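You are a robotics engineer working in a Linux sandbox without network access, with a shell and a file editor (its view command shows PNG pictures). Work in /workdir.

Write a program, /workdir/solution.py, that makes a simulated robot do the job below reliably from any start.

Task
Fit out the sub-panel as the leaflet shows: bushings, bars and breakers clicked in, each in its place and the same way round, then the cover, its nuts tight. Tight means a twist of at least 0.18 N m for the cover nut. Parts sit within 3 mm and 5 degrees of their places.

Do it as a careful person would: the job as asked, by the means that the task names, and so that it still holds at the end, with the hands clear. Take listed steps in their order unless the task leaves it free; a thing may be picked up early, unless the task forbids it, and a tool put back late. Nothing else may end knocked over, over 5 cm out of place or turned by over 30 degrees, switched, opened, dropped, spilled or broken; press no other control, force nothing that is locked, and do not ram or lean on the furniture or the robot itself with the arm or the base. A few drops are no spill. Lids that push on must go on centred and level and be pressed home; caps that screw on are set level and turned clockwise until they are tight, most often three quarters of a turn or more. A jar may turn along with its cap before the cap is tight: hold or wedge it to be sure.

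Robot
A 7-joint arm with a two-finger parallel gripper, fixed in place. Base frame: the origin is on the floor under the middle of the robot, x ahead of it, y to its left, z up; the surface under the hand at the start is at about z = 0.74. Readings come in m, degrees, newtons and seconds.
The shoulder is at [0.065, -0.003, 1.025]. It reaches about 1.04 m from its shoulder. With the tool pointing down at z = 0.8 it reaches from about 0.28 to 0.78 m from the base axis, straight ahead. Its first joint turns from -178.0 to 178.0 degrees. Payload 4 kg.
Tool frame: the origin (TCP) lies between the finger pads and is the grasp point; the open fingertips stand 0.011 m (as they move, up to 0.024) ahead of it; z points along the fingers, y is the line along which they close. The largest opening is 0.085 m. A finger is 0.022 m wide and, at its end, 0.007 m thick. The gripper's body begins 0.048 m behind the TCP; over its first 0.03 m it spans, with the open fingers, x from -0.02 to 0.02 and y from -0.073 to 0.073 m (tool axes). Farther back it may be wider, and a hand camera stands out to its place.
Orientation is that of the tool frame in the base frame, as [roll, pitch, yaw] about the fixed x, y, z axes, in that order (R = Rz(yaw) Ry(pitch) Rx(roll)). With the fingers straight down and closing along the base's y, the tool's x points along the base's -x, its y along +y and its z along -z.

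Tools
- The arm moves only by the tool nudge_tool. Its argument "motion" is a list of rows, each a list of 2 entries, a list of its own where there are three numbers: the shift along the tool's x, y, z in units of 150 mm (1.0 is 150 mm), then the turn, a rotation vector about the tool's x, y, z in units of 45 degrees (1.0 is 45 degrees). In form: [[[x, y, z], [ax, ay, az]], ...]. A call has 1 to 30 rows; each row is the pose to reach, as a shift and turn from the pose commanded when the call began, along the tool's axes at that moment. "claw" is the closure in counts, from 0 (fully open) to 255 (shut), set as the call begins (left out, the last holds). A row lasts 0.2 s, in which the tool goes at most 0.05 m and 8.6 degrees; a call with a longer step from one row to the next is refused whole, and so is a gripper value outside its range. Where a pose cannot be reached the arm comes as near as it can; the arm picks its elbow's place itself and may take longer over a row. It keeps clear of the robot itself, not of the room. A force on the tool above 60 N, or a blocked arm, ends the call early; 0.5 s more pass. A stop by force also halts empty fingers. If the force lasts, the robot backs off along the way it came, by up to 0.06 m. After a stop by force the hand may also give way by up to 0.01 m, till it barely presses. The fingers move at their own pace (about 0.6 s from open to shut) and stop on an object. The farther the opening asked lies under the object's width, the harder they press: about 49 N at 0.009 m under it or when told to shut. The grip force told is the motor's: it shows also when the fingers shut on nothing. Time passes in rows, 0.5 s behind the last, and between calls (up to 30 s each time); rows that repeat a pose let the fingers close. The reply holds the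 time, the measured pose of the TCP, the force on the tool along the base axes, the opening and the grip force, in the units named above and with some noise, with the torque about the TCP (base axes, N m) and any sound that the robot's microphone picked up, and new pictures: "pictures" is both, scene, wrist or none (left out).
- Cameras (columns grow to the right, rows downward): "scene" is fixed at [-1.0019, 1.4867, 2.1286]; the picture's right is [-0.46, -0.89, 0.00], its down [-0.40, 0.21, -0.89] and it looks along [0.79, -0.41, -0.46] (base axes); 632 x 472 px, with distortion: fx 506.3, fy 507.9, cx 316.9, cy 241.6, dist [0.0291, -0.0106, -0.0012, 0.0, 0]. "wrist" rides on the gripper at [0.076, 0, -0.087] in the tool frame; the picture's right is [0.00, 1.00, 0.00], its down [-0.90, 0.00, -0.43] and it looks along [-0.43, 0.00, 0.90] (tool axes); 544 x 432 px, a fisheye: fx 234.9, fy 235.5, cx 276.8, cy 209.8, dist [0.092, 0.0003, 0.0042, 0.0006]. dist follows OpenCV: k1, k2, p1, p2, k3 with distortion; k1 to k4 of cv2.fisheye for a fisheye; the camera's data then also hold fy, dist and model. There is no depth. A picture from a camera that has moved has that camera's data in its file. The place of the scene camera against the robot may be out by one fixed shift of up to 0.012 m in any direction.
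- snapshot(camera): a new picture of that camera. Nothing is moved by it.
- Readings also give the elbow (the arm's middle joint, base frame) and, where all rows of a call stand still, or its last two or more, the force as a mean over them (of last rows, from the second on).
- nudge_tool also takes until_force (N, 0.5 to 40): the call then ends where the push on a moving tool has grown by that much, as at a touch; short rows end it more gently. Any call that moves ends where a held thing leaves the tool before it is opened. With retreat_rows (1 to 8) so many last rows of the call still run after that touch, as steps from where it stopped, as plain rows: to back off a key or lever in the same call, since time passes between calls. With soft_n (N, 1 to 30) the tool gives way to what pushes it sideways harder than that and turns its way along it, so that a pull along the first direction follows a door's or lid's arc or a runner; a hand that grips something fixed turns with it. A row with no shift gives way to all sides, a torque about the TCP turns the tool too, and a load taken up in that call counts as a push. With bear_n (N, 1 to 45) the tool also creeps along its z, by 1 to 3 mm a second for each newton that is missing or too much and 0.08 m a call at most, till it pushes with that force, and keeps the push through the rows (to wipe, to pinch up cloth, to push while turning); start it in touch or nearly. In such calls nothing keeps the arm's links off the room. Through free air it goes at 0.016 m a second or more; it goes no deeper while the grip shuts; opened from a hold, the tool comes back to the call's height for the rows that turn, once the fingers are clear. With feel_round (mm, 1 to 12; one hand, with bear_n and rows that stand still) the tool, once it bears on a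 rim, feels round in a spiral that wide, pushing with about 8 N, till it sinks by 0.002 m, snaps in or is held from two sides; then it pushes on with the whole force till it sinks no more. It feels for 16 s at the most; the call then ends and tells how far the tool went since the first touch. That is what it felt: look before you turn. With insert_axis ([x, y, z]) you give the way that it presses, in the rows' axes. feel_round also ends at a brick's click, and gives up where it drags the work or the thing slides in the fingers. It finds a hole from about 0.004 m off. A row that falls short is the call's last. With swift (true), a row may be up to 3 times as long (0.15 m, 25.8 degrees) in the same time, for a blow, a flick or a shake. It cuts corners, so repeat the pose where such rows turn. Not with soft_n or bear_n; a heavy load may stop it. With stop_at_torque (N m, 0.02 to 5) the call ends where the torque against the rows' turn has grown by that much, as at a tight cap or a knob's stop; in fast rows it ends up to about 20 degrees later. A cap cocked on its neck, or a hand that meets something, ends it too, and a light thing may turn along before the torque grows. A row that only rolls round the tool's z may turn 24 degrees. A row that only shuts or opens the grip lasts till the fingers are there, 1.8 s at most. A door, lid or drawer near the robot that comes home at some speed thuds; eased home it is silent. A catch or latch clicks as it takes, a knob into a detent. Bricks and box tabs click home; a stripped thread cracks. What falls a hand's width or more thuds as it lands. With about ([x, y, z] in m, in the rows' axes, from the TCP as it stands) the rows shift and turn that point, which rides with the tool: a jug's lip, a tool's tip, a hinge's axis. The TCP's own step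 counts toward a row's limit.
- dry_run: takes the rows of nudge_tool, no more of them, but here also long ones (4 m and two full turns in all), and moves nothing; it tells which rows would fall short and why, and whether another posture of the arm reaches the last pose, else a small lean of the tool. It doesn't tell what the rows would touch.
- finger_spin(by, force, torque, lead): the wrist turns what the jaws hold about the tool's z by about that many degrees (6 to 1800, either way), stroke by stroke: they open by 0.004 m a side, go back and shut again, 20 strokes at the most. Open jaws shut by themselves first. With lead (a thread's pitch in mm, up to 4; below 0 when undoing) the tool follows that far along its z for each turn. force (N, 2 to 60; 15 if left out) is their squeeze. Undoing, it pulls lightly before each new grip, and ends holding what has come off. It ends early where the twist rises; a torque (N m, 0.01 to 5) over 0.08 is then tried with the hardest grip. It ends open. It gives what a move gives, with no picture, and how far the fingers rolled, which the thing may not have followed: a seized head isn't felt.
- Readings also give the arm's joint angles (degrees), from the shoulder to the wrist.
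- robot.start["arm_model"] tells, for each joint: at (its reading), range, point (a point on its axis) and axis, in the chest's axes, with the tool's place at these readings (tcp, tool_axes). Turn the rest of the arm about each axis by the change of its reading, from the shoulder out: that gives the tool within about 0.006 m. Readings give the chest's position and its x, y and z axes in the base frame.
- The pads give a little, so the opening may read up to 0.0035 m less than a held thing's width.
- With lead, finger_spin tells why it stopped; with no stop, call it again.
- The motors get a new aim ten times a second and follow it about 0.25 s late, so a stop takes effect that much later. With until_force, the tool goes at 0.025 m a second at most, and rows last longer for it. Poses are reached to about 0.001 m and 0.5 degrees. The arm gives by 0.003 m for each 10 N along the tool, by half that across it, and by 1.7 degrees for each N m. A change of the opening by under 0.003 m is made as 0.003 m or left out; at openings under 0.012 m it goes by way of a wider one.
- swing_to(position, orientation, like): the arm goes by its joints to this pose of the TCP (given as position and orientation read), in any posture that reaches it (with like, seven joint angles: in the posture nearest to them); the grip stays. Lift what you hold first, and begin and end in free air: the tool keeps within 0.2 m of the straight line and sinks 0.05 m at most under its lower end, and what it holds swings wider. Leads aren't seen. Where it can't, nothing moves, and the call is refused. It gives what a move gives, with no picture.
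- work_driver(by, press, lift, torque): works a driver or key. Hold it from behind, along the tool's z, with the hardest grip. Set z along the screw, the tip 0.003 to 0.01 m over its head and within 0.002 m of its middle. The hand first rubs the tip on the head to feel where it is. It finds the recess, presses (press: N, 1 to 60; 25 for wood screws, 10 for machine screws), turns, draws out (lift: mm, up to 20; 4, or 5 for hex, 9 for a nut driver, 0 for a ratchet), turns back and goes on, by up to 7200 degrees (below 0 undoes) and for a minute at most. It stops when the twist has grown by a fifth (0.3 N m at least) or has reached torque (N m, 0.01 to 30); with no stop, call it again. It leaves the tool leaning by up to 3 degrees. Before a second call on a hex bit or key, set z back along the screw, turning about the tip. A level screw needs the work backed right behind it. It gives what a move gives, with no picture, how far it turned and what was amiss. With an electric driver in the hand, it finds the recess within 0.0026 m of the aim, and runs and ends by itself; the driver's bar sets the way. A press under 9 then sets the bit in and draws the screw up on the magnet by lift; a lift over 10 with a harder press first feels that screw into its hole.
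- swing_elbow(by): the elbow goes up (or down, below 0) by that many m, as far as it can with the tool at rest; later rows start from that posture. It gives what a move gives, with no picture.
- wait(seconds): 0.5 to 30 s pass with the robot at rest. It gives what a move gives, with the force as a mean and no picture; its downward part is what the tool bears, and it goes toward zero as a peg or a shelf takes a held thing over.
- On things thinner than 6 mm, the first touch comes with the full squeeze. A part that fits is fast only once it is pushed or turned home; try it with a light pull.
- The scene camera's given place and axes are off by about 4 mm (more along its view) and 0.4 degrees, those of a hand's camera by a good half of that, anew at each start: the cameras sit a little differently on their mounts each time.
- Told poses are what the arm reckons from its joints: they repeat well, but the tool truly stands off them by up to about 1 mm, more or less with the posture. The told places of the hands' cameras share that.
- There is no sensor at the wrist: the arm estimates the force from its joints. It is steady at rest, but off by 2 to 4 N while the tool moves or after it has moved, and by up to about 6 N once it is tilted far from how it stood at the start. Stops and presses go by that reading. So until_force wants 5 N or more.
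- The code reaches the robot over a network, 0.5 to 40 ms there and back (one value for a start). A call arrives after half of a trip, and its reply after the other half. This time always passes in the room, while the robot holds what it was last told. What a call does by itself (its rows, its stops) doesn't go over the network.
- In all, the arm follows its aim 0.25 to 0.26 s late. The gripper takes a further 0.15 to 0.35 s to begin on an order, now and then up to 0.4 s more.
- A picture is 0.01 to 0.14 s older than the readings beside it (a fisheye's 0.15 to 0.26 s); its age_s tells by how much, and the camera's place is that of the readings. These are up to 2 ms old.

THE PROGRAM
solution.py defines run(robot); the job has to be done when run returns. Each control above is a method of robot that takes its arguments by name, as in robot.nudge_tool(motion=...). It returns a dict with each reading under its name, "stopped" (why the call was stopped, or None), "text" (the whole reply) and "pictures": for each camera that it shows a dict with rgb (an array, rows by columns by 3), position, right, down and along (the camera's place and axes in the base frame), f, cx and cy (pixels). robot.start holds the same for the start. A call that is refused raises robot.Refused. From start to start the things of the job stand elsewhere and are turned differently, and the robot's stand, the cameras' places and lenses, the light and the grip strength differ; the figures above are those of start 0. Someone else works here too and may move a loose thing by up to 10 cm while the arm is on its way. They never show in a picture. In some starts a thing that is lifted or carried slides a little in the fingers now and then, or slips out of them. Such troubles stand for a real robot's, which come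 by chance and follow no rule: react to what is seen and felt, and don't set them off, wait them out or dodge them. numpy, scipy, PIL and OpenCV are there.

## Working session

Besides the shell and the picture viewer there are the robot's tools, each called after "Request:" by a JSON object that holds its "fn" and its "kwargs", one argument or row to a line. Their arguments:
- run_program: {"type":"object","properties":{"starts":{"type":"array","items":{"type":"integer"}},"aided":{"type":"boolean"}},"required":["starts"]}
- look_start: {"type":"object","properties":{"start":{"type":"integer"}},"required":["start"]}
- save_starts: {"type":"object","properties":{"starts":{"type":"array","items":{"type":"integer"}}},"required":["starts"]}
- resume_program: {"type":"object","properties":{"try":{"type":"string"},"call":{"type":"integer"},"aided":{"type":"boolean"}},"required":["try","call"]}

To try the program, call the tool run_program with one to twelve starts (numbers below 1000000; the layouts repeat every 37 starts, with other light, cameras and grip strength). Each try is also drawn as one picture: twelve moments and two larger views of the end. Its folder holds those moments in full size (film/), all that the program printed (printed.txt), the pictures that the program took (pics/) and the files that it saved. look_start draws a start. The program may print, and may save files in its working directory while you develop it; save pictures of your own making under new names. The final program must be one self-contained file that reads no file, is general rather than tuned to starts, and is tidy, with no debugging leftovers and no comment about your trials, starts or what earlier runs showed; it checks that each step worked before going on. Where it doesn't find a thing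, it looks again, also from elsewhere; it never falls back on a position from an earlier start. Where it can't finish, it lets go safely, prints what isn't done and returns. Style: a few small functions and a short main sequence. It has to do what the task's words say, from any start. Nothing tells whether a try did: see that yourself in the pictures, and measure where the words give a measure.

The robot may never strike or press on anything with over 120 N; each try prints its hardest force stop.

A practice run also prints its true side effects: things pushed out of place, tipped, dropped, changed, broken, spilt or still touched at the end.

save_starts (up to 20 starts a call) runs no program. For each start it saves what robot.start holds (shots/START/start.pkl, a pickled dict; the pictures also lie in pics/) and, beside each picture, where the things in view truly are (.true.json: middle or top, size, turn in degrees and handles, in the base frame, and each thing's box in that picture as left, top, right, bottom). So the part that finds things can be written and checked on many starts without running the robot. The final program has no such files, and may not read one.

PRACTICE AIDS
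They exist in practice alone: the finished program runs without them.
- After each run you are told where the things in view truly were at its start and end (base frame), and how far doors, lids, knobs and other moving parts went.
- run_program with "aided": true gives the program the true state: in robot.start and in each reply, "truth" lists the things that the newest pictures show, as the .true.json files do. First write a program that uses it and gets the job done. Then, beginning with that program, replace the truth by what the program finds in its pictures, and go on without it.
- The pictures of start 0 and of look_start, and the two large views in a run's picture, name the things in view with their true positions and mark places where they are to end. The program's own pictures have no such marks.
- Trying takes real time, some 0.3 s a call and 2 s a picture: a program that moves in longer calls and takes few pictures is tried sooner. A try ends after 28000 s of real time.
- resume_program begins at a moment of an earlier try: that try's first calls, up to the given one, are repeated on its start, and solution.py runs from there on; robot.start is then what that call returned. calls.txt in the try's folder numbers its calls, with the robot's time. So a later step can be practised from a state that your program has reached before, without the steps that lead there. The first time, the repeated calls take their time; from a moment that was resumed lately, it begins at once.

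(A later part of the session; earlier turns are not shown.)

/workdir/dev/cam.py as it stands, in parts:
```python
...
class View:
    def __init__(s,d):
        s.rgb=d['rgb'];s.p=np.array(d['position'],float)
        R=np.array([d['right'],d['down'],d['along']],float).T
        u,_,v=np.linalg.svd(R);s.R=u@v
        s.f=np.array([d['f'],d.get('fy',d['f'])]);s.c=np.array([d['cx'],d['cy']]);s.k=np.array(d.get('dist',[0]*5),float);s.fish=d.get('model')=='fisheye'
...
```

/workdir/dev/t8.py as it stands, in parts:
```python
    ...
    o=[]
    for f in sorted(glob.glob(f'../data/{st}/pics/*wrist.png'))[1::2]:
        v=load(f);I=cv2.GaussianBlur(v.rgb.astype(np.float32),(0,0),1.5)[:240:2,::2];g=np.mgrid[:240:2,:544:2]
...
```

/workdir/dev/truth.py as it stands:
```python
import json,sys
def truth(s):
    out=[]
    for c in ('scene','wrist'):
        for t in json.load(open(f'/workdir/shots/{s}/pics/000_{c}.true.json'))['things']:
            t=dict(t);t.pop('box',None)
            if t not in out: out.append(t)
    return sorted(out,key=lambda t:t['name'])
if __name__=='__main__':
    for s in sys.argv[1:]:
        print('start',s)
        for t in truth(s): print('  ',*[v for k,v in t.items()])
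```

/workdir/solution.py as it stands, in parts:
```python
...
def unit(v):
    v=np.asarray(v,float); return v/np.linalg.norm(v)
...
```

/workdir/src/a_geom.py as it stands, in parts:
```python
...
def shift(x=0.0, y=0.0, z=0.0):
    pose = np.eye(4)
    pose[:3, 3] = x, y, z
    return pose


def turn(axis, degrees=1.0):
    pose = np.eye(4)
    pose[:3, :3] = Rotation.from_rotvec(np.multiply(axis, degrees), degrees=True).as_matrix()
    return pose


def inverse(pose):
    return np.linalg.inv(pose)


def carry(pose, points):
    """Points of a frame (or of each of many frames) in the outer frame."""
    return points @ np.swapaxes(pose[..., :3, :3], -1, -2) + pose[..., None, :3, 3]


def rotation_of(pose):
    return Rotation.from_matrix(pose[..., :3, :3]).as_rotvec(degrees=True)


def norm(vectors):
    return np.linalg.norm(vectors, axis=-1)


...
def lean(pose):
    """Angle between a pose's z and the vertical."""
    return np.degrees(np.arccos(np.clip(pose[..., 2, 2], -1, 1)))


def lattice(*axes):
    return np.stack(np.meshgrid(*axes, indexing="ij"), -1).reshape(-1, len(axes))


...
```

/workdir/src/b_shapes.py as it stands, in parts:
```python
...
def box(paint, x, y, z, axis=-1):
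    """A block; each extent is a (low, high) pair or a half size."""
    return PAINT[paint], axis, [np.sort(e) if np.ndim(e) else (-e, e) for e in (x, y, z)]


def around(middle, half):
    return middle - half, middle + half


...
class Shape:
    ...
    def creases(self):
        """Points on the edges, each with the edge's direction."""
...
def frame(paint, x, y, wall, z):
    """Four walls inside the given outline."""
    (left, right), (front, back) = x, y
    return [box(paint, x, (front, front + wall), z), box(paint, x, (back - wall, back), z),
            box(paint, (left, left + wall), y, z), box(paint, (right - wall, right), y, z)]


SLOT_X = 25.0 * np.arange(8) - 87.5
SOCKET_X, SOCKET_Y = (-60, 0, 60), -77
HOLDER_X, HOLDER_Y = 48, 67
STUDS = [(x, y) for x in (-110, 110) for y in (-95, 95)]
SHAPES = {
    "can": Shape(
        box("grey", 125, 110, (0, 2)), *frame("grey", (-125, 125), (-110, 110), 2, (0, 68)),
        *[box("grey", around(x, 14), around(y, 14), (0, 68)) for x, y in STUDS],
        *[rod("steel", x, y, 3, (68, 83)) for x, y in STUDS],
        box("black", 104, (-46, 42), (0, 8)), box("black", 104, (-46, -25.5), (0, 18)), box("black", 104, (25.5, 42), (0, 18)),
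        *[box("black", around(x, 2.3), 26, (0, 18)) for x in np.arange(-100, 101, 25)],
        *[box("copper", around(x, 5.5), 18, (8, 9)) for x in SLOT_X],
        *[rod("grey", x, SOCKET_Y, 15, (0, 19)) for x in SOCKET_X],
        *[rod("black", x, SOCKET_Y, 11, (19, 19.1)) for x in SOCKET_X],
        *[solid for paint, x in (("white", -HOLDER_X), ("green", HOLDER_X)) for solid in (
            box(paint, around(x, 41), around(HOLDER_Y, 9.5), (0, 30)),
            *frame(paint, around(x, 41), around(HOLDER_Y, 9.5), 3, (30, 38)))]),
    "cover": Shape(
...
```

View /workdir/tmp/a.png

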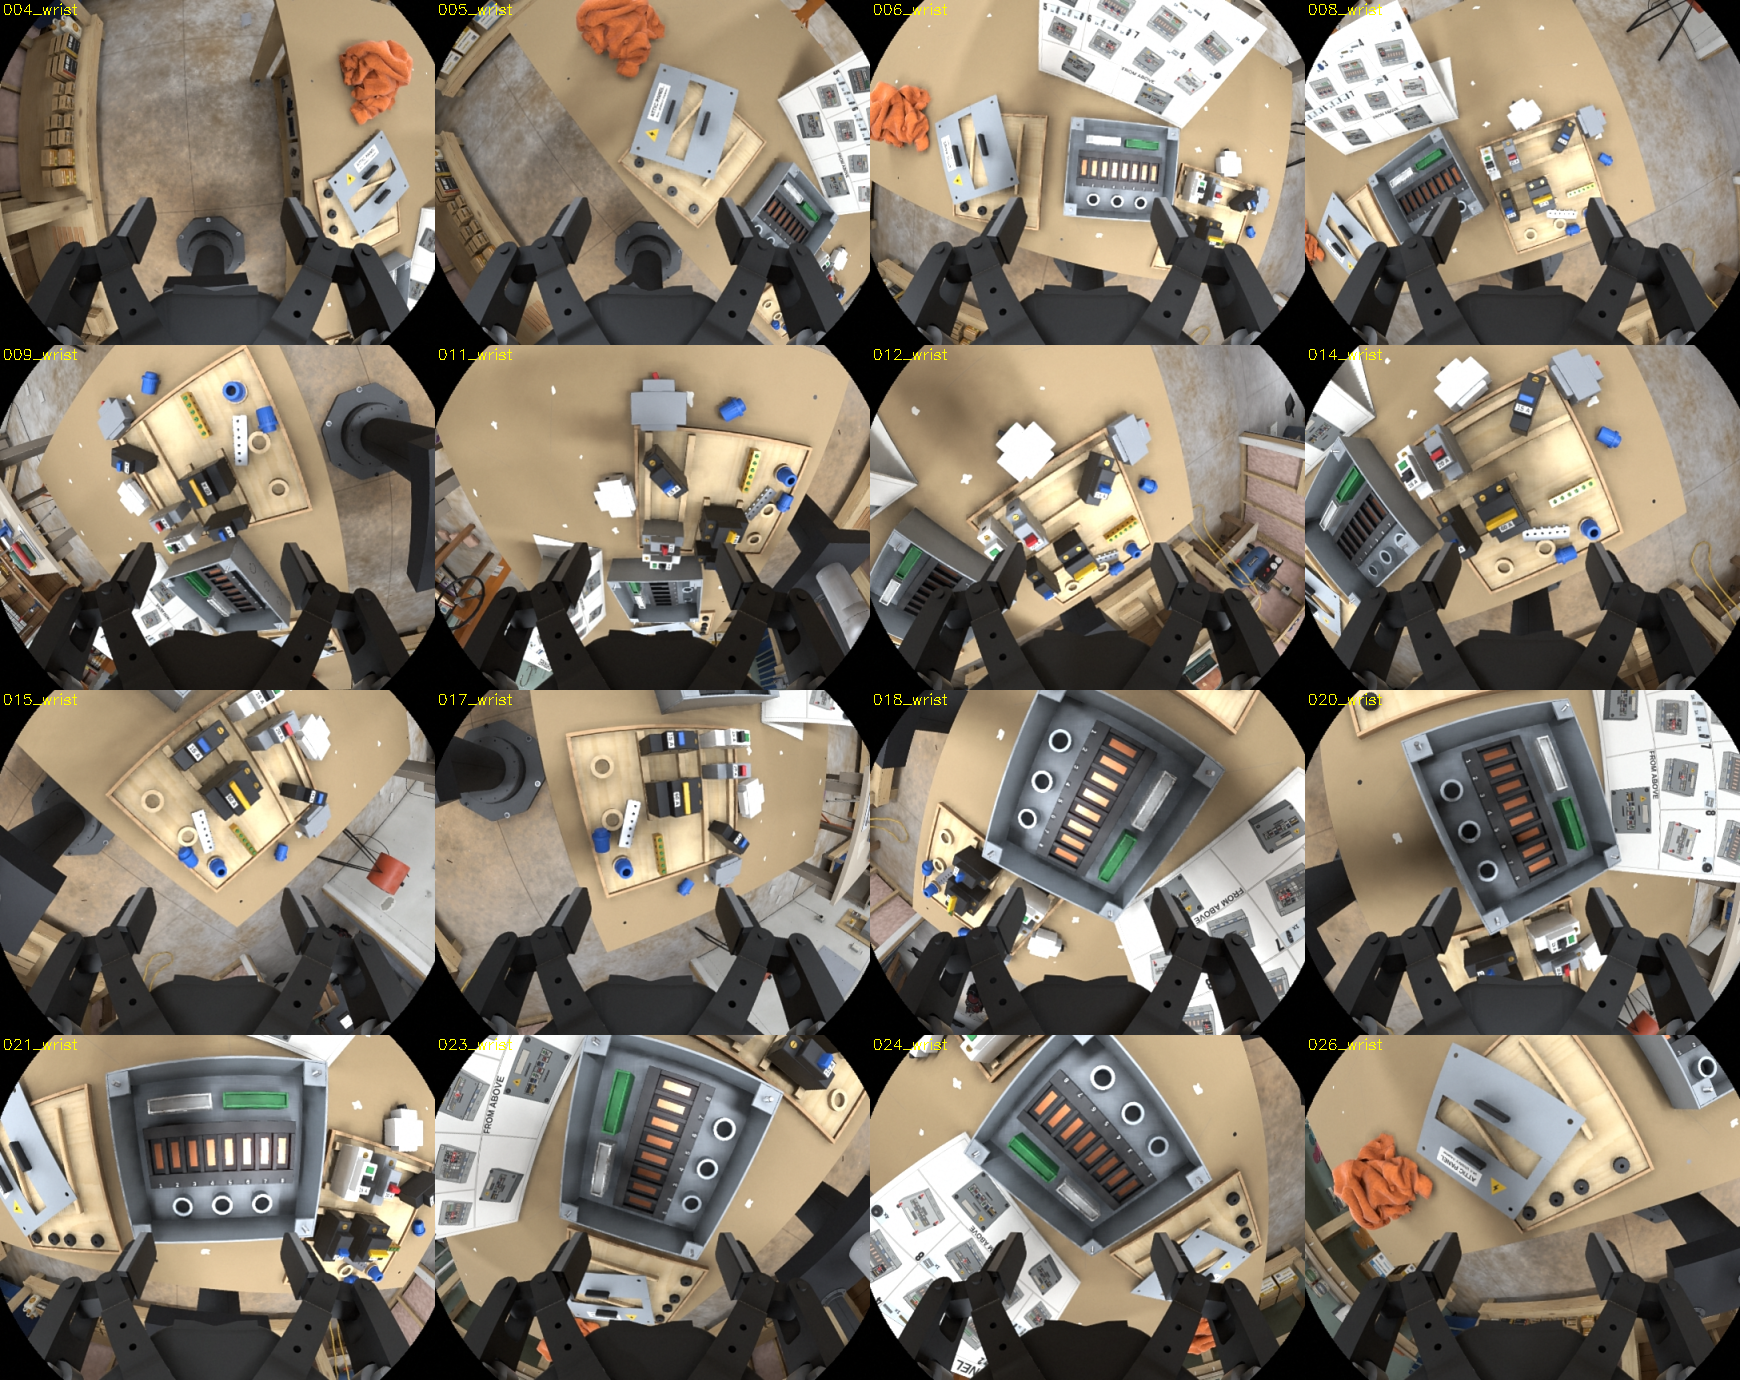

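```bash
cd /workdir && cat > src/c_vision.py <<'EOF'

# ---------------------------------------------------------------- pictures

BENCH_COLOUR = np.array([1.17, 1.0, 0.74])
TO_OPPONENT = np.array([[1 / 3, 1, 0], [1 / 3, -1, 1], [1 / 3, 0, -1]])


def colour_features(colour):
    """Log brightness and two hues from brightness, red minus green and green minus blue."""
    level = colour[..., :1] + np.float32(0.07)
    return np.concatenate([np.log(level), colour[..., 1:] / level], -1)


def likeness(features, paint):
    """How well colours suit a paint, from 0 to 1."""
    off = (features - PAINT_MEAN[paint]) / PAINT_SPREAD[paint]
    return (1 + np.einsum("...k,...k", off, off) / 8) ** -3


class View:
    """A picture of the hand camera. All views share the correction of the camera's mount."""
    mount = np.eye(4)

    def __init__(self, picture, blind=()):
        self.rgb = np.ascontiguousarray(picture["rgb"], np.uint8)
        self.told = shift(*picture["position"])
        self.told[:3, :3] = Rotation.from_matrix(np.transpose([picture[k] for k in ("right", "down", "along")])).as_matrix()
        self.focal = np.array([picture["f"], picture["fy"]])
        self.centre = np.array([picture["cx"], picture["cy"]])
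        angles = np.linspace(0, 1.6, 801)
        self.lens = angles, angles * np.polyval([*picture["dist"][::-1], 1], angles ** 2)
        self.clear = np.zeros(self.rgb.shape[:2], np.uint8)
        cv2.circle(self.clear, self.centre.astype(int), int(1.11 * picture["f"]), 1, -1)
        self.clear[[0, -1]] = self.clear[:, [0, -1]] = 0
        for points in blind:
            cv2.fillConvexPoly(self.clear, cv2.convexHull(self.project(points).astype(np.int32)), 0)
        self.clear = cv2.erode(self.clear, np.ones((5, 5)))
        self.balance = self.balance_on_bench()

    @property
    def pose(self):
        return self.told @ View.mount

    @property
    def eye(self):
        return self.pose[:3, 3]

    def balance_on_bench(self):
        """The matrix that takes the picture's colours to those of a bench in standard light."""
        colours = self.rgb[::4, ::4][self.clear[::4, ::4] > 0].astype(float)
        level, red, yellow = colour_features(colours @ TO_OPPONENT / 140).T
        tan = (abs(level) < 0.6) & (abs(red - 0.18) < 0.1) & (abs(yellow - 0.28) < 0.1)
        bench = np.median(colours[tan], 0) if tan.sum() > 100 else 140 * BENCH_COLOUR
        return ((BENCH_COLOUR / bench)[:, None] * TO_OPPONENT).astype(np.float32)

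    def project(self, points):
        pose = self.pose
        local = (points - pose[:3, 3]) @ pose[:3, :3]
        aside = np.hypot(local[..., 0], local[..., 1]) + 1e-9
        bent = np.interp(np.arctan2(aside, local[..., 2]), *self.lens)
        return local[..., :2] * (bent / aside)[..., None] * self.focal + self.centre

    def rays(self, pixels):
        flat = (pixels - self.centre) / self.focal
        angle = np.interp(norm(flat), *self.lens[::-1])[..., None]
        return np.concatenate([unit(flat) * np.sin(angle), np.cos(angle)], -1) @ self.pose[:3, :3].T

    def shows(self, pixels):
        column, row = np.moveaxis(np.clip(pixels + 0.5, 0, np.array(self.clear.shape[::-1]) - 1).astype(int), -1, 0)
        return self.clear[row, column] > 0

    def colours(self, pixels):
        """Brightness, red minus green and green minus blue at a table of pixels."""
        return cv2.remap(self.rgb, pixels.astype(np.float32), None, cv2.INTER_CUBIC) @ self.balance


class Thing:
    """A shape at a pose."""

    def __init__(self, kind, pose):
        self.kind, self.shape, self.pose = kind, SHAPES[kind], pose

    @property
    def centre(self):
        return carry(self.pose, self.shape.centre[None])[0]

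    def cast(self, eye, rays):
        back = inverse(self.pose)
        return self.shape.cast(carry(back, eye[None]), rays @ back[:3, :3].T)


def backdrop(things, eye, rays):
    """Distance and paint of what the rays meet among the things, or else on the bench."""
    depth, paint = np.full(len(rays), np.inf), np.full(len(rays), PAINT["bench"])
    for thing in things:
        toward = thing.centre - eye
        near = np.flatnonzero(toward @ toward - np.maximum(rays @ toward, 0) ** 2 < thing.shape.radius ** 2)
        if len(near):
            distance, solid, _ = thing.cast(eye, rays[near])
            nearer = distance < depth[near]
            depth[near[nearer]], paint[near[nearer]] = distance[nearer], thing.shape.paint[solid[nearer]]
    return depth, paint


# ---------------------------------------------------------------- fitting a shape to edges

def visible_edges(thing, view, others):
    """Edge points that the view should show: their places, pixels, normals, and the paints on their two sides."""
    eye = view.eye
    edges = thing.shape.edges(carry(inverse(thing.pose), eye[None])[0])
    points = carry(thing.pose, edges[:, 0])
    pixels = view.project(points)
    along = view.project(points + 0.001 * edges[:, 1] @ thing.pose[:3, :3].T) - pixels
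    keep = view.shows(pixels) & (norm(along) * norm(points - eye) > 0.0003 * view.focal[0])
    points, pixels, normals = points[keep], pixels[keep], unit(along[keep])[:, ::-1] * (1, -1)
    rays = view.rays(np.concatenate([pixels + side * normals for side in (-1.2, -0.1, 0.1, 1.2)]))
    depth, solid, face = (a.reshape(4, -1) for a in thing.cast(eye, rays))
    other_depth, other_paint = (a.reshape(4, -1) for a in backdrop(others, eye, rays))
    paint = np.where((solid >= 0) & (depth < other_depth + 0.003), thing.shape.paint[solid], other_paint)
    distance = norm(points - eye)
    keep = (depth[1:3].min(0) > distance - 0.001) & (other_depth[1:3].min(0) > distance - 0.003)
    keep &= (paint[1] != paint[2]) | (face[1] != face[2]) | (depth[1:3].max(0) > distance + 0.002)
    return points[keep], pixels[keep], normals[keep], paint[[0, 3]][:, keep]


def edge_clues(thing, view, others, reach):
    """For each visible edge point: its place, how its pixel moves with it, and where the picture has such edges."""
    points, pixels, normals, paints = visible_edges(thing, view, others)
    if len(points) < 5:
        return None
    offsets = np.arange(-reach - 2, reach + 2.1, 0.5)
    across = pixels[:, None] + offsets[:, None] * normals[:, None]
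    along = normals[:, None, ::-1] * (0.7, -0.7)
    colours = (view.colours(across + along) + view.colours(across - along)) / 2
    features = colour_features(colours)
    change = norm((colours[:, 4:-2] - colours[:, 2:-4]) * (1, 0.8, 0.8))
    left, centre, right = change[:, :-2], change[:, 1:-1], change[:, 2:]
    peak = (centre >= left) & (centre > right) & view.shows(across[:, 4:-4])
    places = offsets[4:-4] + 0.25 * (right - left) / np.maximum(2 * centre - left - right, 1e-6)
    contrast = centre / (colours[:, 4:-4, 0] + 0.25)
    suits = (0.1 + likeness(features[:, :-8], paints[0, :, None])) * (0.1 + likeness(features[:, 8:], paints[1, :, None]))
    strength = peak * suits * contrast ** 2 / (contrast ** 2 + 0.1 ** 2)
    best = np.argsort(-strength, 1)[:, :3]
    slopes = np.einsum("knj,nj->nk", view.project(points + 1e-4 * np.eye(3)[:, None]) - pixels, normals) / 1e-4
    return points, slopes, np.take_along_axis(places * peak, best, 1), np.take_along_axis(strength, best, 1)


def twist_rates(points, slopes, pose):
    """How pixels move as their points follow a shift and turn along the axes of a pose."""
    return np.hstack([slopes @ pose[:3, :3], np.radians(np.cross(points - pose[:3, 3], slopes)) @ pose[:3, :3]])


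def twist(step):
    return shift(*step[:3]) @ turn(step[3:])


def settle(rates, places, strengths, blurs, slack, wish):
    """The step that brings most edge points onto edges, as the tolerance shrinks, and each point's match."""
    step = np.zeros(rates.shape[1])
    for blur in blurs:
        weights = strengths * np.exp(-0.5 * ((places - (rates @ step)[:, None]) / blur) ** 2)
        total = weights.sum(1) + 0.08
        match = weights.sum(1) / total
        step = np.linalg.solve(rates.T @ (rates * match[:, None]) / (8 * blur ** 2) + np.diag(slack ** -2),
                               rates.T @ ((weights * places).sum(1) / total) / (8 * blur ** 2) + wish * slack ** -2)
    return step, match


def fit(thing, views, others=(), reaches=(8, 4, 2), slack=(0.01, 0.01, 0.01, 10, 10, 10), axes=np.eye(4)):
    """Move the thing until its edges lie on those of the pictures; gives the share of edges that do."""
    share = 0.0
    for reach in reaches:
        clues = [c for c in (edge_clues(thing, view, others, reach) for view in views) if c]
        if not clues:
            break
        points, slopes, places, strengths = map(np.concatenate, zip(*clues))
        pivot = shift(*(thing.centre - axes[:3, 3])) @ axes
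        step, match = settle(twist_rates(points, slopes, pivot), places, strengths,
                             np.geomspace(reach / 2, max(reach / 6, 0.5), 15), np.array(slack), np.zeros(6))
        thing.pose, share = pivot @ twist(step) @ inverse(pivot) @ thing.pose, match.mean()
    return share
EOF
cat > build.sh <<'EOF'
#!/bin/sh
# build.sh [extra.py]: concatenate the sources into solution.py (extra replaces the job)
cd /workdir
cat src/[a-y]_*.py > lib.py
if [ -n "$1" ]; then cat lib.py "$@" > solution.py; else cat lib.py src/z_*.py > solution.py; fi
EOF
chmod +x build.sh; cat src/[a-y]_*.py > lib.py
cat > dev/vt.py <<'EOF'
import sys,json,glob,time,pickle
sys.path.insert(0,'/workdir');sys.path.insert(0,'/workdir/dev')
from lib import *
import lib
def blind_for(d,opening=0.085):
    T=shift(*d['position']);T[:3,:3]=np.transpose([d['right'],d['down'],d['along']])
    C=shift(0.076,0,-0.087);C[:3,:3]=np.transpose([[0,1,0],unit(np.array([-0.903,0,-0.4295])),unit(np.array([-0.4295,0,0.903]))])
    tool=T@inverse(C)
    if hasattr(lib,'hand_blocks'): return [carry(tool,b) for b in hand_blocks(opening)]
    B=[]
    for s in (-1,1):
        B+=[lattice((-.012,.012),(s*.041,s*.052),(-.03,.013)),lattice((-.018,.018),(s*.04,s*.076),(-.07,-.024)),lattice((-.02,.02),(s*.01,s*.05),(-.08,-.035))]
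    B+=[lattice((-.038,.038),(-.04,.04),(-.09,-.063))]
    return [carry(tool,b) for b in B]
def load(path,opening=0.085):
    path=path[:-4] if path.endswith('.png') else path
    d=json.load(open(path+'.json'));d['rgb']=cv2.imread(path+'.png')[:,:,::-1].copy()
    v=View(d,blind_for(d,opening));v.name=path.split('/')[-1][:3];return v
def views_of(folder): return [load(f) for f in sorted(glob.glob(folder+'/pics/*wrist.png'))]
def save(n,rgb): cv2.imwrite(n,np.ascontiguousarray(rgb[:,:,::-1]))
def overlay(things,view,others=(),size=400,focus=None,half=None,draw=True):
    focus=things[0] if focus is None else focus
    c=view.project(focus.centre[None])[0];half=half or min(280,1.15*view.focal[0]*focus.shape.radius/norm(focus.centre-view.eye)+4)
    s=size/(2*half);M=np.array([[s,0,size/2-s*c[0]],[0,s,size/2-s*c[1]]])
    im=cv2.warpAffine(view.rgb,M,(size,size),flags=cv2.INTER_CUBIC)
    for t in things if draw else []:
        p,uv,n,pa=visible_edges(t,view,[o for o in list(things)+list(others) if o is not t])
        for q in uv*s+M[:,2]: cv2.circle(im,(int(q[0]*16),int(q[1]*16)),12,(255,0,255),-1,cv2.LINE_AA,4)
    cv2.putText(im,getattr(view,'name',''),(2,12),0,.4,(255,255,0),1)
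    return im
def mont(ims,cols,name='/workdir/tmp/a.png'):
    ims=list(ims)
    while len(ims)%cols: ims.append(ims[0]*0)
    save(name,np.vstack([np.hstack(ims[k:k+cols]) for k in range(0,len(ims),cols)]))
def near(V,t,k):
    L=[v for v in V if v.shows(v.project(carry(t.pose,t.shape.corners))).mean()>(.9 if t.shape.radius<.1 else .45)]
    return sorted(L,key=lambda v:norm(v.eye-t.centre))[:k]
def show(p): 
    return '%s yaw %.2f lean %.2f'%((p[:3,3]*1000).round(2),np.degrees(np.arctan2(p[1,0],p[0,0])),lean(p))
EOF
cat > dev/u1.py <<'EOF'
from vt import *
import cam
V=views_of('runs/006_start1');D=pickle.load(open('tmp/v6.pkl','rb'))
v=V[3];w=D[v.name];P=shift(*w.p);P[:3,:3]=w.R;View.mount=inverse(v.told)@P;print(View.mount[:3,3],rotation_of(View.mount))
np.save('tmp/mount6.npy',View.mount)
can=Thing('can',shift(.608,.07,.74)@turn(Z,-80))
W=[v for v in V if 3<=int(v.name)<=26]
t=time.time();print(fit(can,W),time.time()-t,len(W),show(can.pose))
mont([overlay([can],v,size=800) for v in W[1:5:3]],2)
cv2.imwrite('tmp/b.png',v.rgb[:,:,::-1]//2+v.clear[...,None]*100)
EOF
python dev/u1.py
```

```text
[ 0.00202185 -0.0015948   0.00105748] [-0.2835387   0.16563815 -0.18437553]
0.3978024672075735 1.1364903450012207 16 [607.8   69.8  740.12] yaw -79.96 lean 0.27
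```

View /workdir/tmp/a.png

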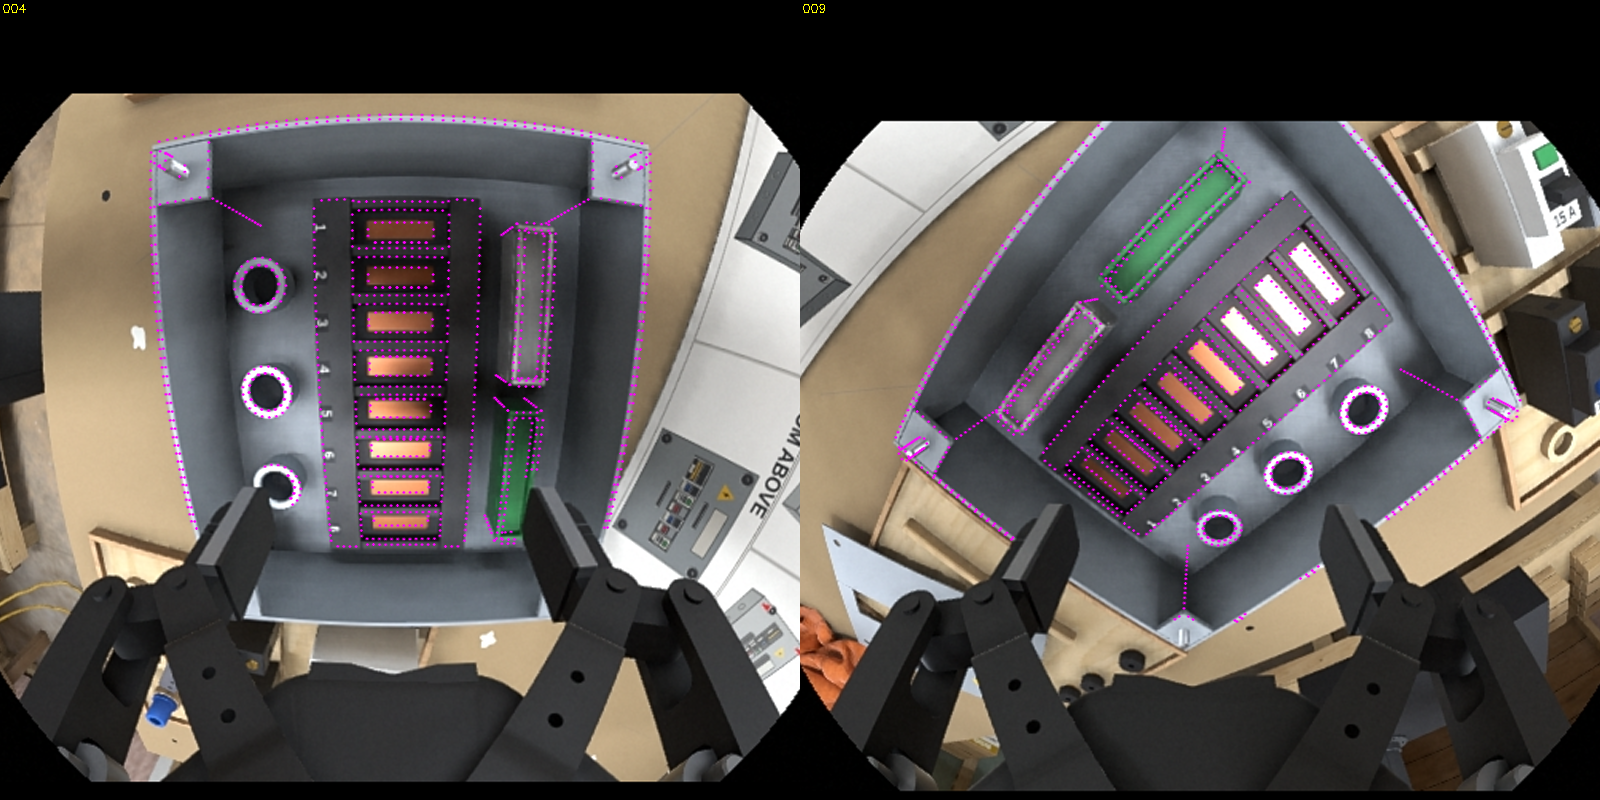

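```bash
cd /workdir && cat > dev/dims.py <<'EOF'
from vt import *
import copy
def face_rates(shape,local,slopes):
    """rates wrt low/high of each solid (n, S*6)"""
    n=len(local);S=len(shape.low);J=np.zeros((n,S,2,3));done=np.zeros(n,bool)
    for s in range(S):
        off=local-shape.middle[s];h=shape.half[s];rad=shape.radial[s]
        if rad.any():
            r=norm(off*rad);ax=shape.axis[s];onr=abs(r-h[rad][0])<2e-5;ina=abs(off[:,ax])<h[ax]+2e-5;m=onr&ina&~done
            u=unit(off*rad);gr=(slopes*u).sum(1)
            for k in np.flatnonzero(rad):
                J[m,s,0,k]=slopes[m,k]/2-gr[m]/4;J[m,s,1,k]=slopes[m,k]/2+gr[m]/4
            for e,sg in enumerate((-1,1)):
                mm=m&(abs(off[:,ax]-sg*h[ax])<2e-5);J[mm,s,e,ax]=slopes[mm,ax]
        else:
            on=abs(abs(off)-h)<2e-5;m=(abs(off)<h+2e-5).all(1)&(on.sum(1)>=2)&~done
            for k in range(3):
                for e,sg in enumerate((-1,1)):
                    mm=m&(abs(off[:,k]-sg*h[k])<2e-5);J[mm,s,e,k]=slopes[mm,k]
        done|=m
    return J.reshape(n,-1)
def refine(items,reach=3,slack=.002,rounds=1,which=None):
    """items: list of (thing, views, others) sharing one shape; print the face moves"""
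    shape=items[0][0].shape;R=[];P=[];St=[]
    for t,V,O in items:
        for v in V:
            c=edge_clues(t,v,O,reach)
            if c is None: continue
            R.append(face_rates(shape,carry(inverse(t.pose),c[0]),c[1]@t.pose[:3,:3]));P.append(c[2]);St.append(c[3])
    R,P,St=map(np.concatenate,(R,P,St));n=R.shape[1]
    step,match=settle(R,P,St,np.geomspace(reach/2,.5,25),np.full(n,slack),np.zeros(n))
    cov=np.sqrt(np.diag(np.linalg.inv(R.T@(R*match[:,None])/2+np.eye(n)/slack**2))).reshape(-1,2,3)*1000
    step=step.reshape(-1,2,3)*1000;names=list(PAINTS)
    for s in which or range(len(step)):
        print(s,names[shape.paint[s]],'rod' if shape.axis[s]>=0 else '',' | '.join(' '.join(('%.1f>%.1f'%(b[k]*1000,b[k]*1000+step[s,e,k]) if cov[s,e,k]<.3 else '%.0f?'%(b[k]*1000)) for e,b in enumerate((shape.low[s],shape.high[s]))) for k in range(3)))
    print('match',match.mean())
def calibrate_dev(things_views,reaches=(8,4,2,2)):
    for reach in reaches:
        R=[];P=[];St=[];N=len(things_views)
        for i,(t,V) in enumerate(things_views):
            for v in V:
                c=edge_clues(t,v,[],reach)
                if c is None: continue
                J=np.zeros((len(c[0]),6*N+6));J[:,6*i:6*i+6]=twist_rates(c[0],c[1],t.pose);J[:,-6:]=-twist_rates(c[0],c[1],v.pose)
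                R.append(J);P.append(c[2]);St.append(c[3])
        R,P,St=map(np.concatenate,(R,P,St))
        step,match=settle(R,P,St,np.geomspace(reach/2,max(reach/6,.5),15),np.array([.01,.01,.01,5,5,5]*N+[.003,.003,.003,.4,.4,.4]),np.zeros(6*N+6))
        for i,(t,V) in enumerate(things_views): t.pose=t.pose@twist(step[6*i:6*i+6])
        View.mount=View.mount@twist(step[-6:])
    return match.mean()
EOF
cat > dev/u2.py <<'EOF'
from dims import *
V=views_of('runs/006_start1');View.mount=np.load('tmp/mount6.npy')
can=Thing('can',shift(.608,.07,.74)@turn(Z,-80))
W=[v for v in V if 3<=int(v.name)<=26]
fit(can,W,slack=(.01,.01,1e-6,1e-4,1e-4,3));print(show(can.pose))
refine([(can,W,[])])
print(calibrate_dev([(can,W)]),show(can.pose),View.mount[:3,3],rotation_of(View.mount))
EOF
python dev/u2.py
```

```text
[607.83  69.76 740.  ] yaw -79.96 lean 0.00
0 grey  -125? 125? | -110? 110? | 0? 2?
1 grey  -125? 125? | -110.0>-109.7 -108.0>-107.1 | 0? 68.0>68.4
2 grey  -125? 125? | 108.0>107.1 110.0>109.8 | 0? 68.0>68.4
3 grey  -125.0>-124.3 -123.0>-121.7 | -110? 110? | 0? 68.0>68.7
4 grey  123.0>122.4 125.0>125.1 | -110? 110? | 0? 68.0>68.2
5 grey  -124? -96.0>-95.7 | -109? -81? | 0? 68?
6 grey  -124? -96.0>-95.8 | 81.0>80.7 109? | 0? 68?
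7 grey  96.0>96.3 124? | -109? -81.0>-81.4 | 0? 68?
8 grey  96.0>96.3 124? | 81.0>80.9 109? | 0? 68?
9 steel rod -113? -107? | -98? -92? | 68? 83?
10 steel rod -113? -107? | 92? 98? | 68? 83?
11 steel rod 107? 113? | -98? -92? | 68? 83?
12 steel rod 107? 113? | 92? 98? | 68? 83?
13 black  -104? 104.0>105.4 | -46? 42? | 0? 8?
14 black  -104.0>-105.1 104.0>105.3 | -46.0>-46.3 -25.5>-26.1 | 0? 18.0>19.5
15 black  -104.0>-105.1 104.0>105.3 | 25.5>26.2 42.0>42.5 | 0? 18.0>19.4
16 black  -102.3>-104.2 -97.7>-98.5 | -26? 26? | 0? 18?
17 black  -77.3>-78.6 -72.7>-73.3 | -26? 26? | 0? 18?
18 black  -52.3>-53.4 -47.7>-48.0 | -26? 26? | 0? 18?
19 black  -27.3>-28.1 -22.7>-22.7 | -26? 26? | 0? 18?
20 black  -2.3>-2.6 2.3>2.7 | -26? 26? | 0? 18?
21 black  22.7>22.8 27.3>28.1 | -26? 26? | 0? 18?
22 black  47.7>48.2 52.3>53.6 | -26? 26? | 0? 18?
23 black  72.7>73.6 77.3>79.1 | -26? 26? | 0? 18?
24 black  97.7>99.2 102.3>104.1 | -26? 26? | 0? 18?
25 copper  -93.0>-93.9 -82.0>-83.7 | -18.0>-18.1 18.0>17.9 | 8? 9?
26 copper  -68.0>-68.5 -57.0>-58.4 | -18.0>-18.2 18.0>18.1 | 8? 9?
27 copper  -43.0>-43.2 -32.0>-33.0 | -18.0>-18.1 18.0>18.2 | 8? 9?
28 copper  -18.0>-17.9 -7.0>-7.5 | -18.0>-18.1 18.0>18.2 | 8? 9?
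29 copper  7.0>7.6 18.0>18.0 | -18.0>-18.1 18.0>18.2 | 8? 9?
30 copper  32.0>33.0 43.0>43.3 | -18.0>-18.1 18.0>18.2 | 8? 9?
31 copper  57.0>58.4 68.0>68.7 | -18.0>-18.2 18.0>18.2 | 8? 9?
32 copper  82.0>83.8 93.0>94.2 | -18.0>-18.1 18.0>18.2 | 8? 9?
33 grey rod -75? -45? | -92? -62? | 0? 19?
34 grey rod -15? 15? | -92? -62? | 0? 19?
35 grey rod 45? 75? | -92? -62? | 0? 19?
36 black rod -71? -49? | -88? -66? | 19? 19?
37 black rod -11? 11? | -88? -66? | 19? 19?
38 black rod 49? 71? | -88? -66? | 19? 19?
39 white  -89? -7? | 58? 76? | 0? 30?
40 white  -89? -7? | 57.5>58.5 60.5>61.1 | 30? 38.0>34.7
41 white  -89? -7? | 73.5>74.5 76.5>77.2 | 30? 38.0>34.8
42 white  -89? -86? | 58? 76? | 30? 38?
43 white  -10.0>-9.6 -7.0>-7.0 | 58? 76? | 30? 38?
44 green  7? 89? | 58? 76? | 0? 30?
45 green  7? 89? | 57.5>58.6 60.5>61.1 | 30? 38.0>34.6
46 green  7? 89? | 73.5>74.6 76.5>77.2 | 30? 38.0>34.7
47 green  7.0>7.2 10.0>9.8 | 58? 76? | 30? 38?
48 green  86.0>86.2 89.0>88.8 | 58? 76? | 30? 38?
match 0.5853826355628853
0.40546097795532915 [607.83  69.71 739.11] yaw -79.96 lean 0.15 [ 0.00260665 -0.00124574  0.00201362] [ 2.89850692e-05  1.33866445e-02 -2.54223790e-01]
```

```bash
cd /workdir && python - <<'EOF'
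import re
s=open('src/b_shapes.py').read()
s=s.replace("SLOT_X = 25.0 * np.arange(8) - 87.5","SLOT_X = 25.4 * (np.arange(8) - 3.5)")
s=s.replace('''*frame("grey", (-125, 125), (-110, 110), 2, (0, 68))''','''*frame("grey", (-125, 125), (-110, 110), 2.8, (0, 68))''')
s=s.replace('''box("black", 104, (-46, 42), (0, 8)), box("black", 104, (-46, -25.5), (0, 18)), box("black", 104, (25.5, 42), (0, 18)),''','''box("black", 105, (-46, 42), (0, 8)), box("black", 105, (-46, -26), (0, 19)), box("black", 105, (26, 42), (0, 19)),''')
s=s.replace('''around(x, 2.3), 26, (0, 18)) for x in np.arange(-100, 101, 25)]''','''around(x, 2.6), 26, (0, 19)) for x in 25.4 * np.arange(-4, 5)]''')
s=s.replace("around(x, 5.5), 18","around(x, 5), 18")
s=s.replace("HOLDER_X, HOLDER_Y = 48, 67","HOLDER_X, HOLDER_Y = 48, 68")
s=s.replace('''around(HOLDER_Y, 9.5), (0, 30))''','''around(HOLDER_Y, 9.5), (0, 27))''').replace("3, (30, 38))","2.8, (27, 35))")
open('src/b_shapes.py','w').write(s)
EOF
./build.sh dev/ex4.py; python dev/u2.py | tail -51 | awk 'NR<10 || (NR>13&&NR<20)|| (NR>25&&NR<29) || NR>39'
cat > dev/u3.py <<'EOF'
from dims import *
V=views_of('runs/006_start1');View.mount=np.load('tmp/mount6.npy')
can=Thing('can',shift(.6078,.0698,.74)@turn(Z,-79.96))
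W=[v for v in V if 3<=int(v.name)<=26]
class F:
    def __init__(s,p,r): s.centre=carry(can.pose,np.array([p])/1000)[0];s.shape=s;s.radius=r
ims=[]
for p,r in (((48,68,30),.05),((0,-77,15),.025),((110,95,65),.025)):
    f=F(p,r);L=sorted([v for v in W if v.shows(v.project(f.centre+lattice(*[(-.02,.02)]*3))).all()],key=lambda v:norm(v.eye-f.centre))[:4]
    ims+=[overlay([can],v,focus=f,draw=i==0) for i,v in enumerate([L[0]]+L[:3])]
mont(ims,4)
EOF
python dev/u3.py
```

```text
0 grey  -125? 125? | -110? 110? | 0? 2?
1 grey  -125? 125? | -110.0>-109.6 -107.2>-107.0 | 0? 68.0>68.4
2 grey  -125? 125? | 107.2>107.2 110.0>109.9 | 0? 68.0>68.4
3 grey  -125.0>-124.4 -122.2>-121.7 | -110? 110? | 0? 68.0>68.7
4 grey  122.2>122.4 125.0>125.1 | -110? 110? | 0? 68.0>68.1
5 grey  -124? -96.0>-95.7 | -109? -81? | 0? 68?
6 grey  -124? -96.0>-95.9 | 81.0>80.8 109? | 0? 68?
7 grey  96.0>96.3 124? | -109? -81.0>-81.3 | 0? 68?
8 grey  96.0>96.2 124? | 81.0>81.0 109? | 0? 68?
13 black  -105? 105? | -46? 42? | 0? 8?
14 black  -105.0>-105.1 105.0>105.3 | -46.0>-46.2 -26.0>-26.0 | 0? 19.0>19.6
15 black  -105.0>-105.1 105.0>105.2 | 26.0>26.2 42.0>42.4 | 0? 19.0>19.6
16 black  -104.2>-104.8 -99.0>-98.7 | -26? 26? | 0? 19?
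17 black  -78.8>-78.8 -73.6>-73.2 | -26? 26? | 0? 19?
18 black  -53.4>-53.5 -48.2>-48.1 | -26? 26? | 0? 19?
25 copper  -93.9>-94.0 -83.9>-83.8 | -18.0>-18.1 18.0>18.1 | 8? 9?
26 copper  -68.5>-68.6 -58.5>-58.4 | -18.0>-18.1 18.0>18.1 | 8? 9?
27 copper  -43.1>-43.3 -33.1>-33.0 | -18.0>-18.1 18.0>18.2 | 8? 9?
39 white  -89? -7? | 58? 78? | 0? 27?
40 white  -89? -7? | 58.5>58.6 61.3>61.2 | 27? 35.0>34.5
41 white  -89? -7? | 74.7>74.7 77.5>77.3 | 27? 35.0>34.5
42 white  -89? -86? | 58? 78? | 27? 35?
43 white  -9.8>-9.7 -7.0>-7.1 | 58? 78? | 27? 35?
44 green  7? 89? | 58? 78? | 0? 27?
45 green  7? 89? | 58.5>58.8 61.3>61.2 | 27? 35.0>34.5
46 green  7? 89? | 74.7>74.8 77.5>77.4 | 27? 35.0>34.5
47 green  7.0>7.1 9.8>9.7 | 58? 78? | 27? 35?
48 green  86.2>86.4 89.0>89.1 | 58? 78? | 27? 35?
match 0.5896145998672719
0.5280071570157441 [607.73  69.68 740.34] yaw -79.94 lean 0.08 [ 0.00240841 -0.00121841  0.0011904 ] [-0.13697625  0.08802582 -0.25901435]
```

View /workdir/tmp/a.png

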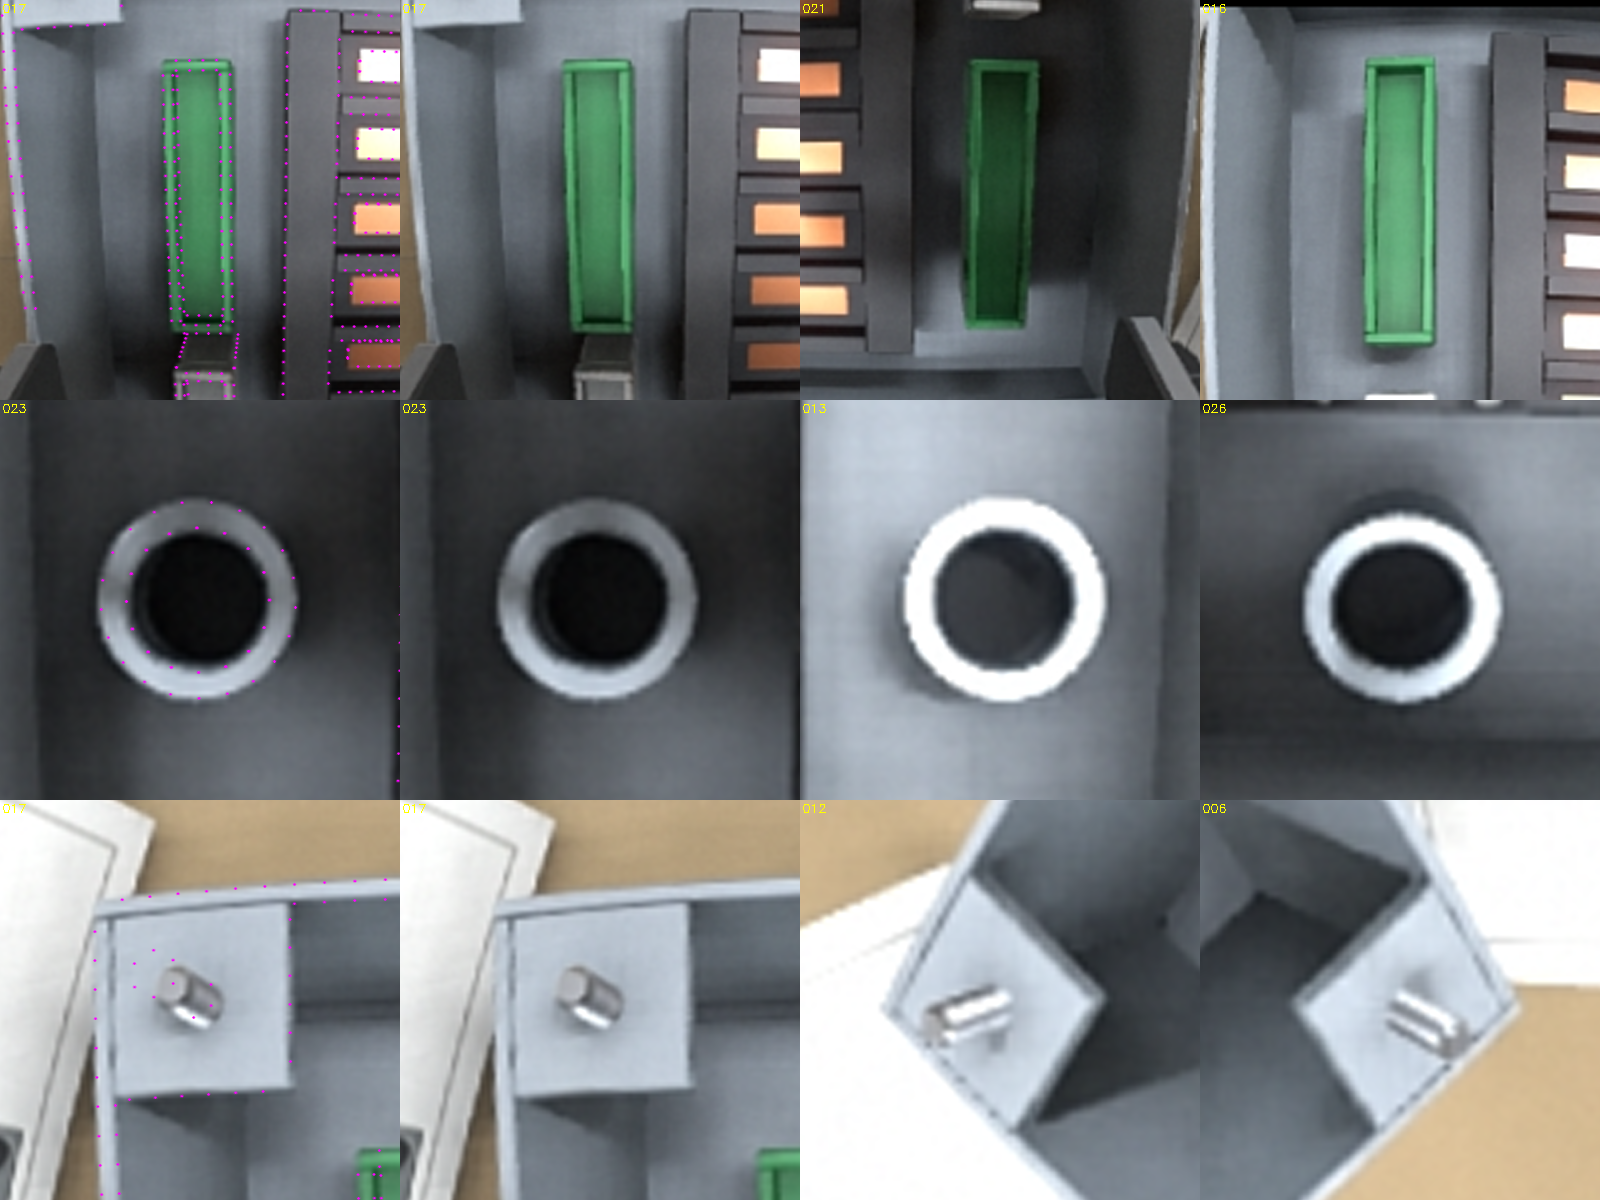

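```bash
cd /workdir && python - <<'EOF'
s=open('src/b_shapes.py').read()
s=s.replace('''around(y, 14), (0, 68)) for x, y in STUDS]''','''around(y, 14), (65, 68)) for x, y in STUDS]''')
s=s.replace('''3, (68, 83)) for x, y in STUDS]''','''3, (68, 79)) for x, y in STUDS]''')
s=s.replace("SOCKET_Y, 11, (19, 19.1)","SOCKET_Y, 10.5, (19, 19.1)").replace("2.8, (27, 35))","2.8, (27, 34.5))").replace("(0, 19)), box(\"black\", 105, (26, 42), (0, 19))","(0, 19.5)), box(\"black\", 105, (26, 42), (0, 19.5))").replace("26, (0, 19)) for x in 25.4","26, (0, 19.5)) for x in 25.4")
open('src/b_shapes.py','w').write(s)
EOF
./build.sh dev/ex4.py
cat > dev/u2.py <<'EOF'
from dims import *
V=views_of('runs/006_start1');View.mount=np.load('tmp/mount6.npy')
SHAPES['can'].radius=.03;SHAPES['can'].creases();SHAPES['can'].radius=.17
can=Thing('can',shift(.608,.07,.74)@turn(Z,-80))
W=[v for v in V if 3<=int(v.name)<=26]
fit(can,W,slack=(.01,.01,1e-6,1e-4,1e-4,3));print(show(can.pose))
print(calibrate_dev([(can,W)]),show(can.pose),View.mount[:3,3],rotation_of(View.mount))
np.save('tmp/mount6b.npy',View.mount);np.save('tmp/can6.npy',can.pose)
refine([(can,W,[])],which=[1,2,3,4,5,8,9,10,11,12,13,14,15,20,28,29,33,34,35,36,37,38,39,40,41,42,43,44,45,46,47,48])
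EOF
python dev/u2.py; python dev/truth.py 1 | head -30
```

```text
[607.81  69.68 740.  ] yaw -79.97 lean 0.00
0.5576365123632853 [607.79  69.68 740.31] yaw -79.94 lean 0.05 [ 0.00240498 -0.00116877  0.00118006] [-0.13254357  0.09021454 -0.25512161]
1 grey  -125? 125? | -110.0>-109.9 -107.2>-107.2 | 0? 68.0>67.8
2 grey  -125? 125? | 107.2>107.2 110.0>109.9 | 0? 68.0>68.0
3 grey  -125.0>-124.4 -122.2>-121.7 | -110? 110? | 0? 68.0>68.5
4 grey  122.2>122.3 125.0>124.9 | -110? 110? | 0? 68.0>68.0
5 grey  -124? -96.0>-95.8 | -109? -81.0>-80.8 | 65? 68?
8 grey  96.0>96.1 124? | 81.0>80.8 109? | 65? 68.0>68.4
9 steel rod -113? -107? | -98? -92? | 68? 79?
10 steel rod -113? -107? | 92? 98? | 68? 79?
11 steel rod 107? 113? | -98? -92? | 68? 79?
12 steel rod 107? 113? | 92? 98? | 68? 79?
13 black  -105? 105.0>105.4 | -46? 42? | 0? 8?
14 black  -105.0>-105.2 105.0>105.3 | -46.0>-46.3 -26.0>-26.0 | 0? 19.5>19.1
15 black  -105.0>-105.3 105.0>105.4 | 26.0>26.2 42.0>42.6 | 0? 19.5>18.9
20 black  -2.6>-2.7 2.6>2.6 | -26? 26? | 0? 19.5>19.7
28 copper  -17.7>-18.0 -7.7>-7.6 | -18.0>-18.1 18.0>18.3 | 8? 9.0>10.5
29 copper  7.7>7.5 17.7>18.0 | -18.0>-18.1 18.0>18.3 | 8? 9.0>10.3
33 grey rod -75? -45? | -92? -62? | 0? 19.0>20.1
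34 grey rod -15? 15? | -92? -62? | 0? 19.0>19.9
35 grey rod 45? 75? | -92? -62? | 0? 19.0>19.6
36 black rod -70? -50? | -88? -66? | 19.0>19.2 19.1>19.2
37 black rod -10? 10? | -88? -66? | 19.0>19.2 19.1>19.2
38 black rod 50? 70? | -88? -66? | 19? 19?
39 white  -89? -7.0>-7.0 | 58? 78? | 0? 27?
40 white  -89.0>-88.6 -7.0>-7.1 | 58.5>58.6 61.3>61.1 | 27? 34.5>34.2
41 white  -89? -7.0>-7.2 | 74.7>74.7 77.5>77.3 | 27.0>28.5 34.5>34.2
42 white  -89? -86? | 58? 78? | 27? 34?
43 white  -9.8>-9.7 -7.0>-7.1 | 58? 78? | 27? 34?
44 green  7.0>8.0 89? | 58.5>58.6 78? | 0? 27?
45 green  7.0>7.2 89.0>88.7 | 58.5>58.7 61.3>61.1 | 27? 34.5>34.2
46 green  7.0>7.2 89.0>88.8 | 74.7>74.7 77.5>77.3 | 27.0>28.5 34.5>34.3
47 green  7.0>7.1 9.8>9.7 | 58? 78? | 27? 34?
48 green  86.2>86.5 89.0>89.3 | 58? 78? | 27? 34?
match 0.6087944192712836
start 1
   arc fault breaker [0.615, -0.121, 0.787] [0.024, 0.075, 0.08] -90.0 0 [0.747, 0.827]
   arc fault breaker [0.71, -0.232, 0.756] [0.024, 0.075, 0.08] 0.0 97 [0.738, 0.774]
   cable bushing [0.412, -0.305, 0.764] [0.029, 0.028, 0.034] -90.0 0 [0.747, 0.781]
   cable bushing [0.529, -0.394, 0.753] [0.029, 0.028, 0.034] 129.0 97 [0.737, 0.769]
   cable bushing [0.388, -0.251, 0.759] [0.029, 0.028, 0.034] -8.0 97 [0.743, 0.775]
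   cover nut [0.395, 0.458, 0.753] [0.026, 0.026, 0.015] -80.0 0 [0.746, 0.761]
   cover nut [0.413, 0.352, 0.753] [0.026, 0.026, 0.015] -135.0 0 [0.746, 0.761]
   double breaker [0.508, -0.203, 0.787] [0.05, 0.075, 0.08] -90.0 0 [0.747, 0.827]
   ground bar [0.48, -0.303, 0.756] [0.075, 0.012, 0.02] -90.0 0 [0.746, 0.766]
   lighting breaker [0.617, -0.299, 0.787] [0.024, 0.075, 0.08] -137.0 0 [0.747, 0.827]
   lighting breaker [0.508, -0.127, 0.787] [0.024, 0.075, 0.08] -90.0 0 [0.747, 0.827]
   neutral bar [0.436, -0.238, 0.752] [0.075, 0.012, 0.02] 67.0 90 [0.746, 0.758]
   outlet breaker [0.634, -0.395, 0.756] [0.024, 0.075, 0.08] -90.0 98 [0.738, 0.774]
   outlet breaker [0.615, -0.173, 0.787] [0.024, 0.075, 0.08] -90.0 0 [0.747, 0.827]
   panel cover [0.557, 0.466, 0.769] [0.25, 0.22, 0.022] 32.0 0 [0.758, 0.78]
   sub-panel can [0.608, 0.07, 0.781] [0.25, 0.22, 0.083] -80.0 0 [0.74, 0.823]
```

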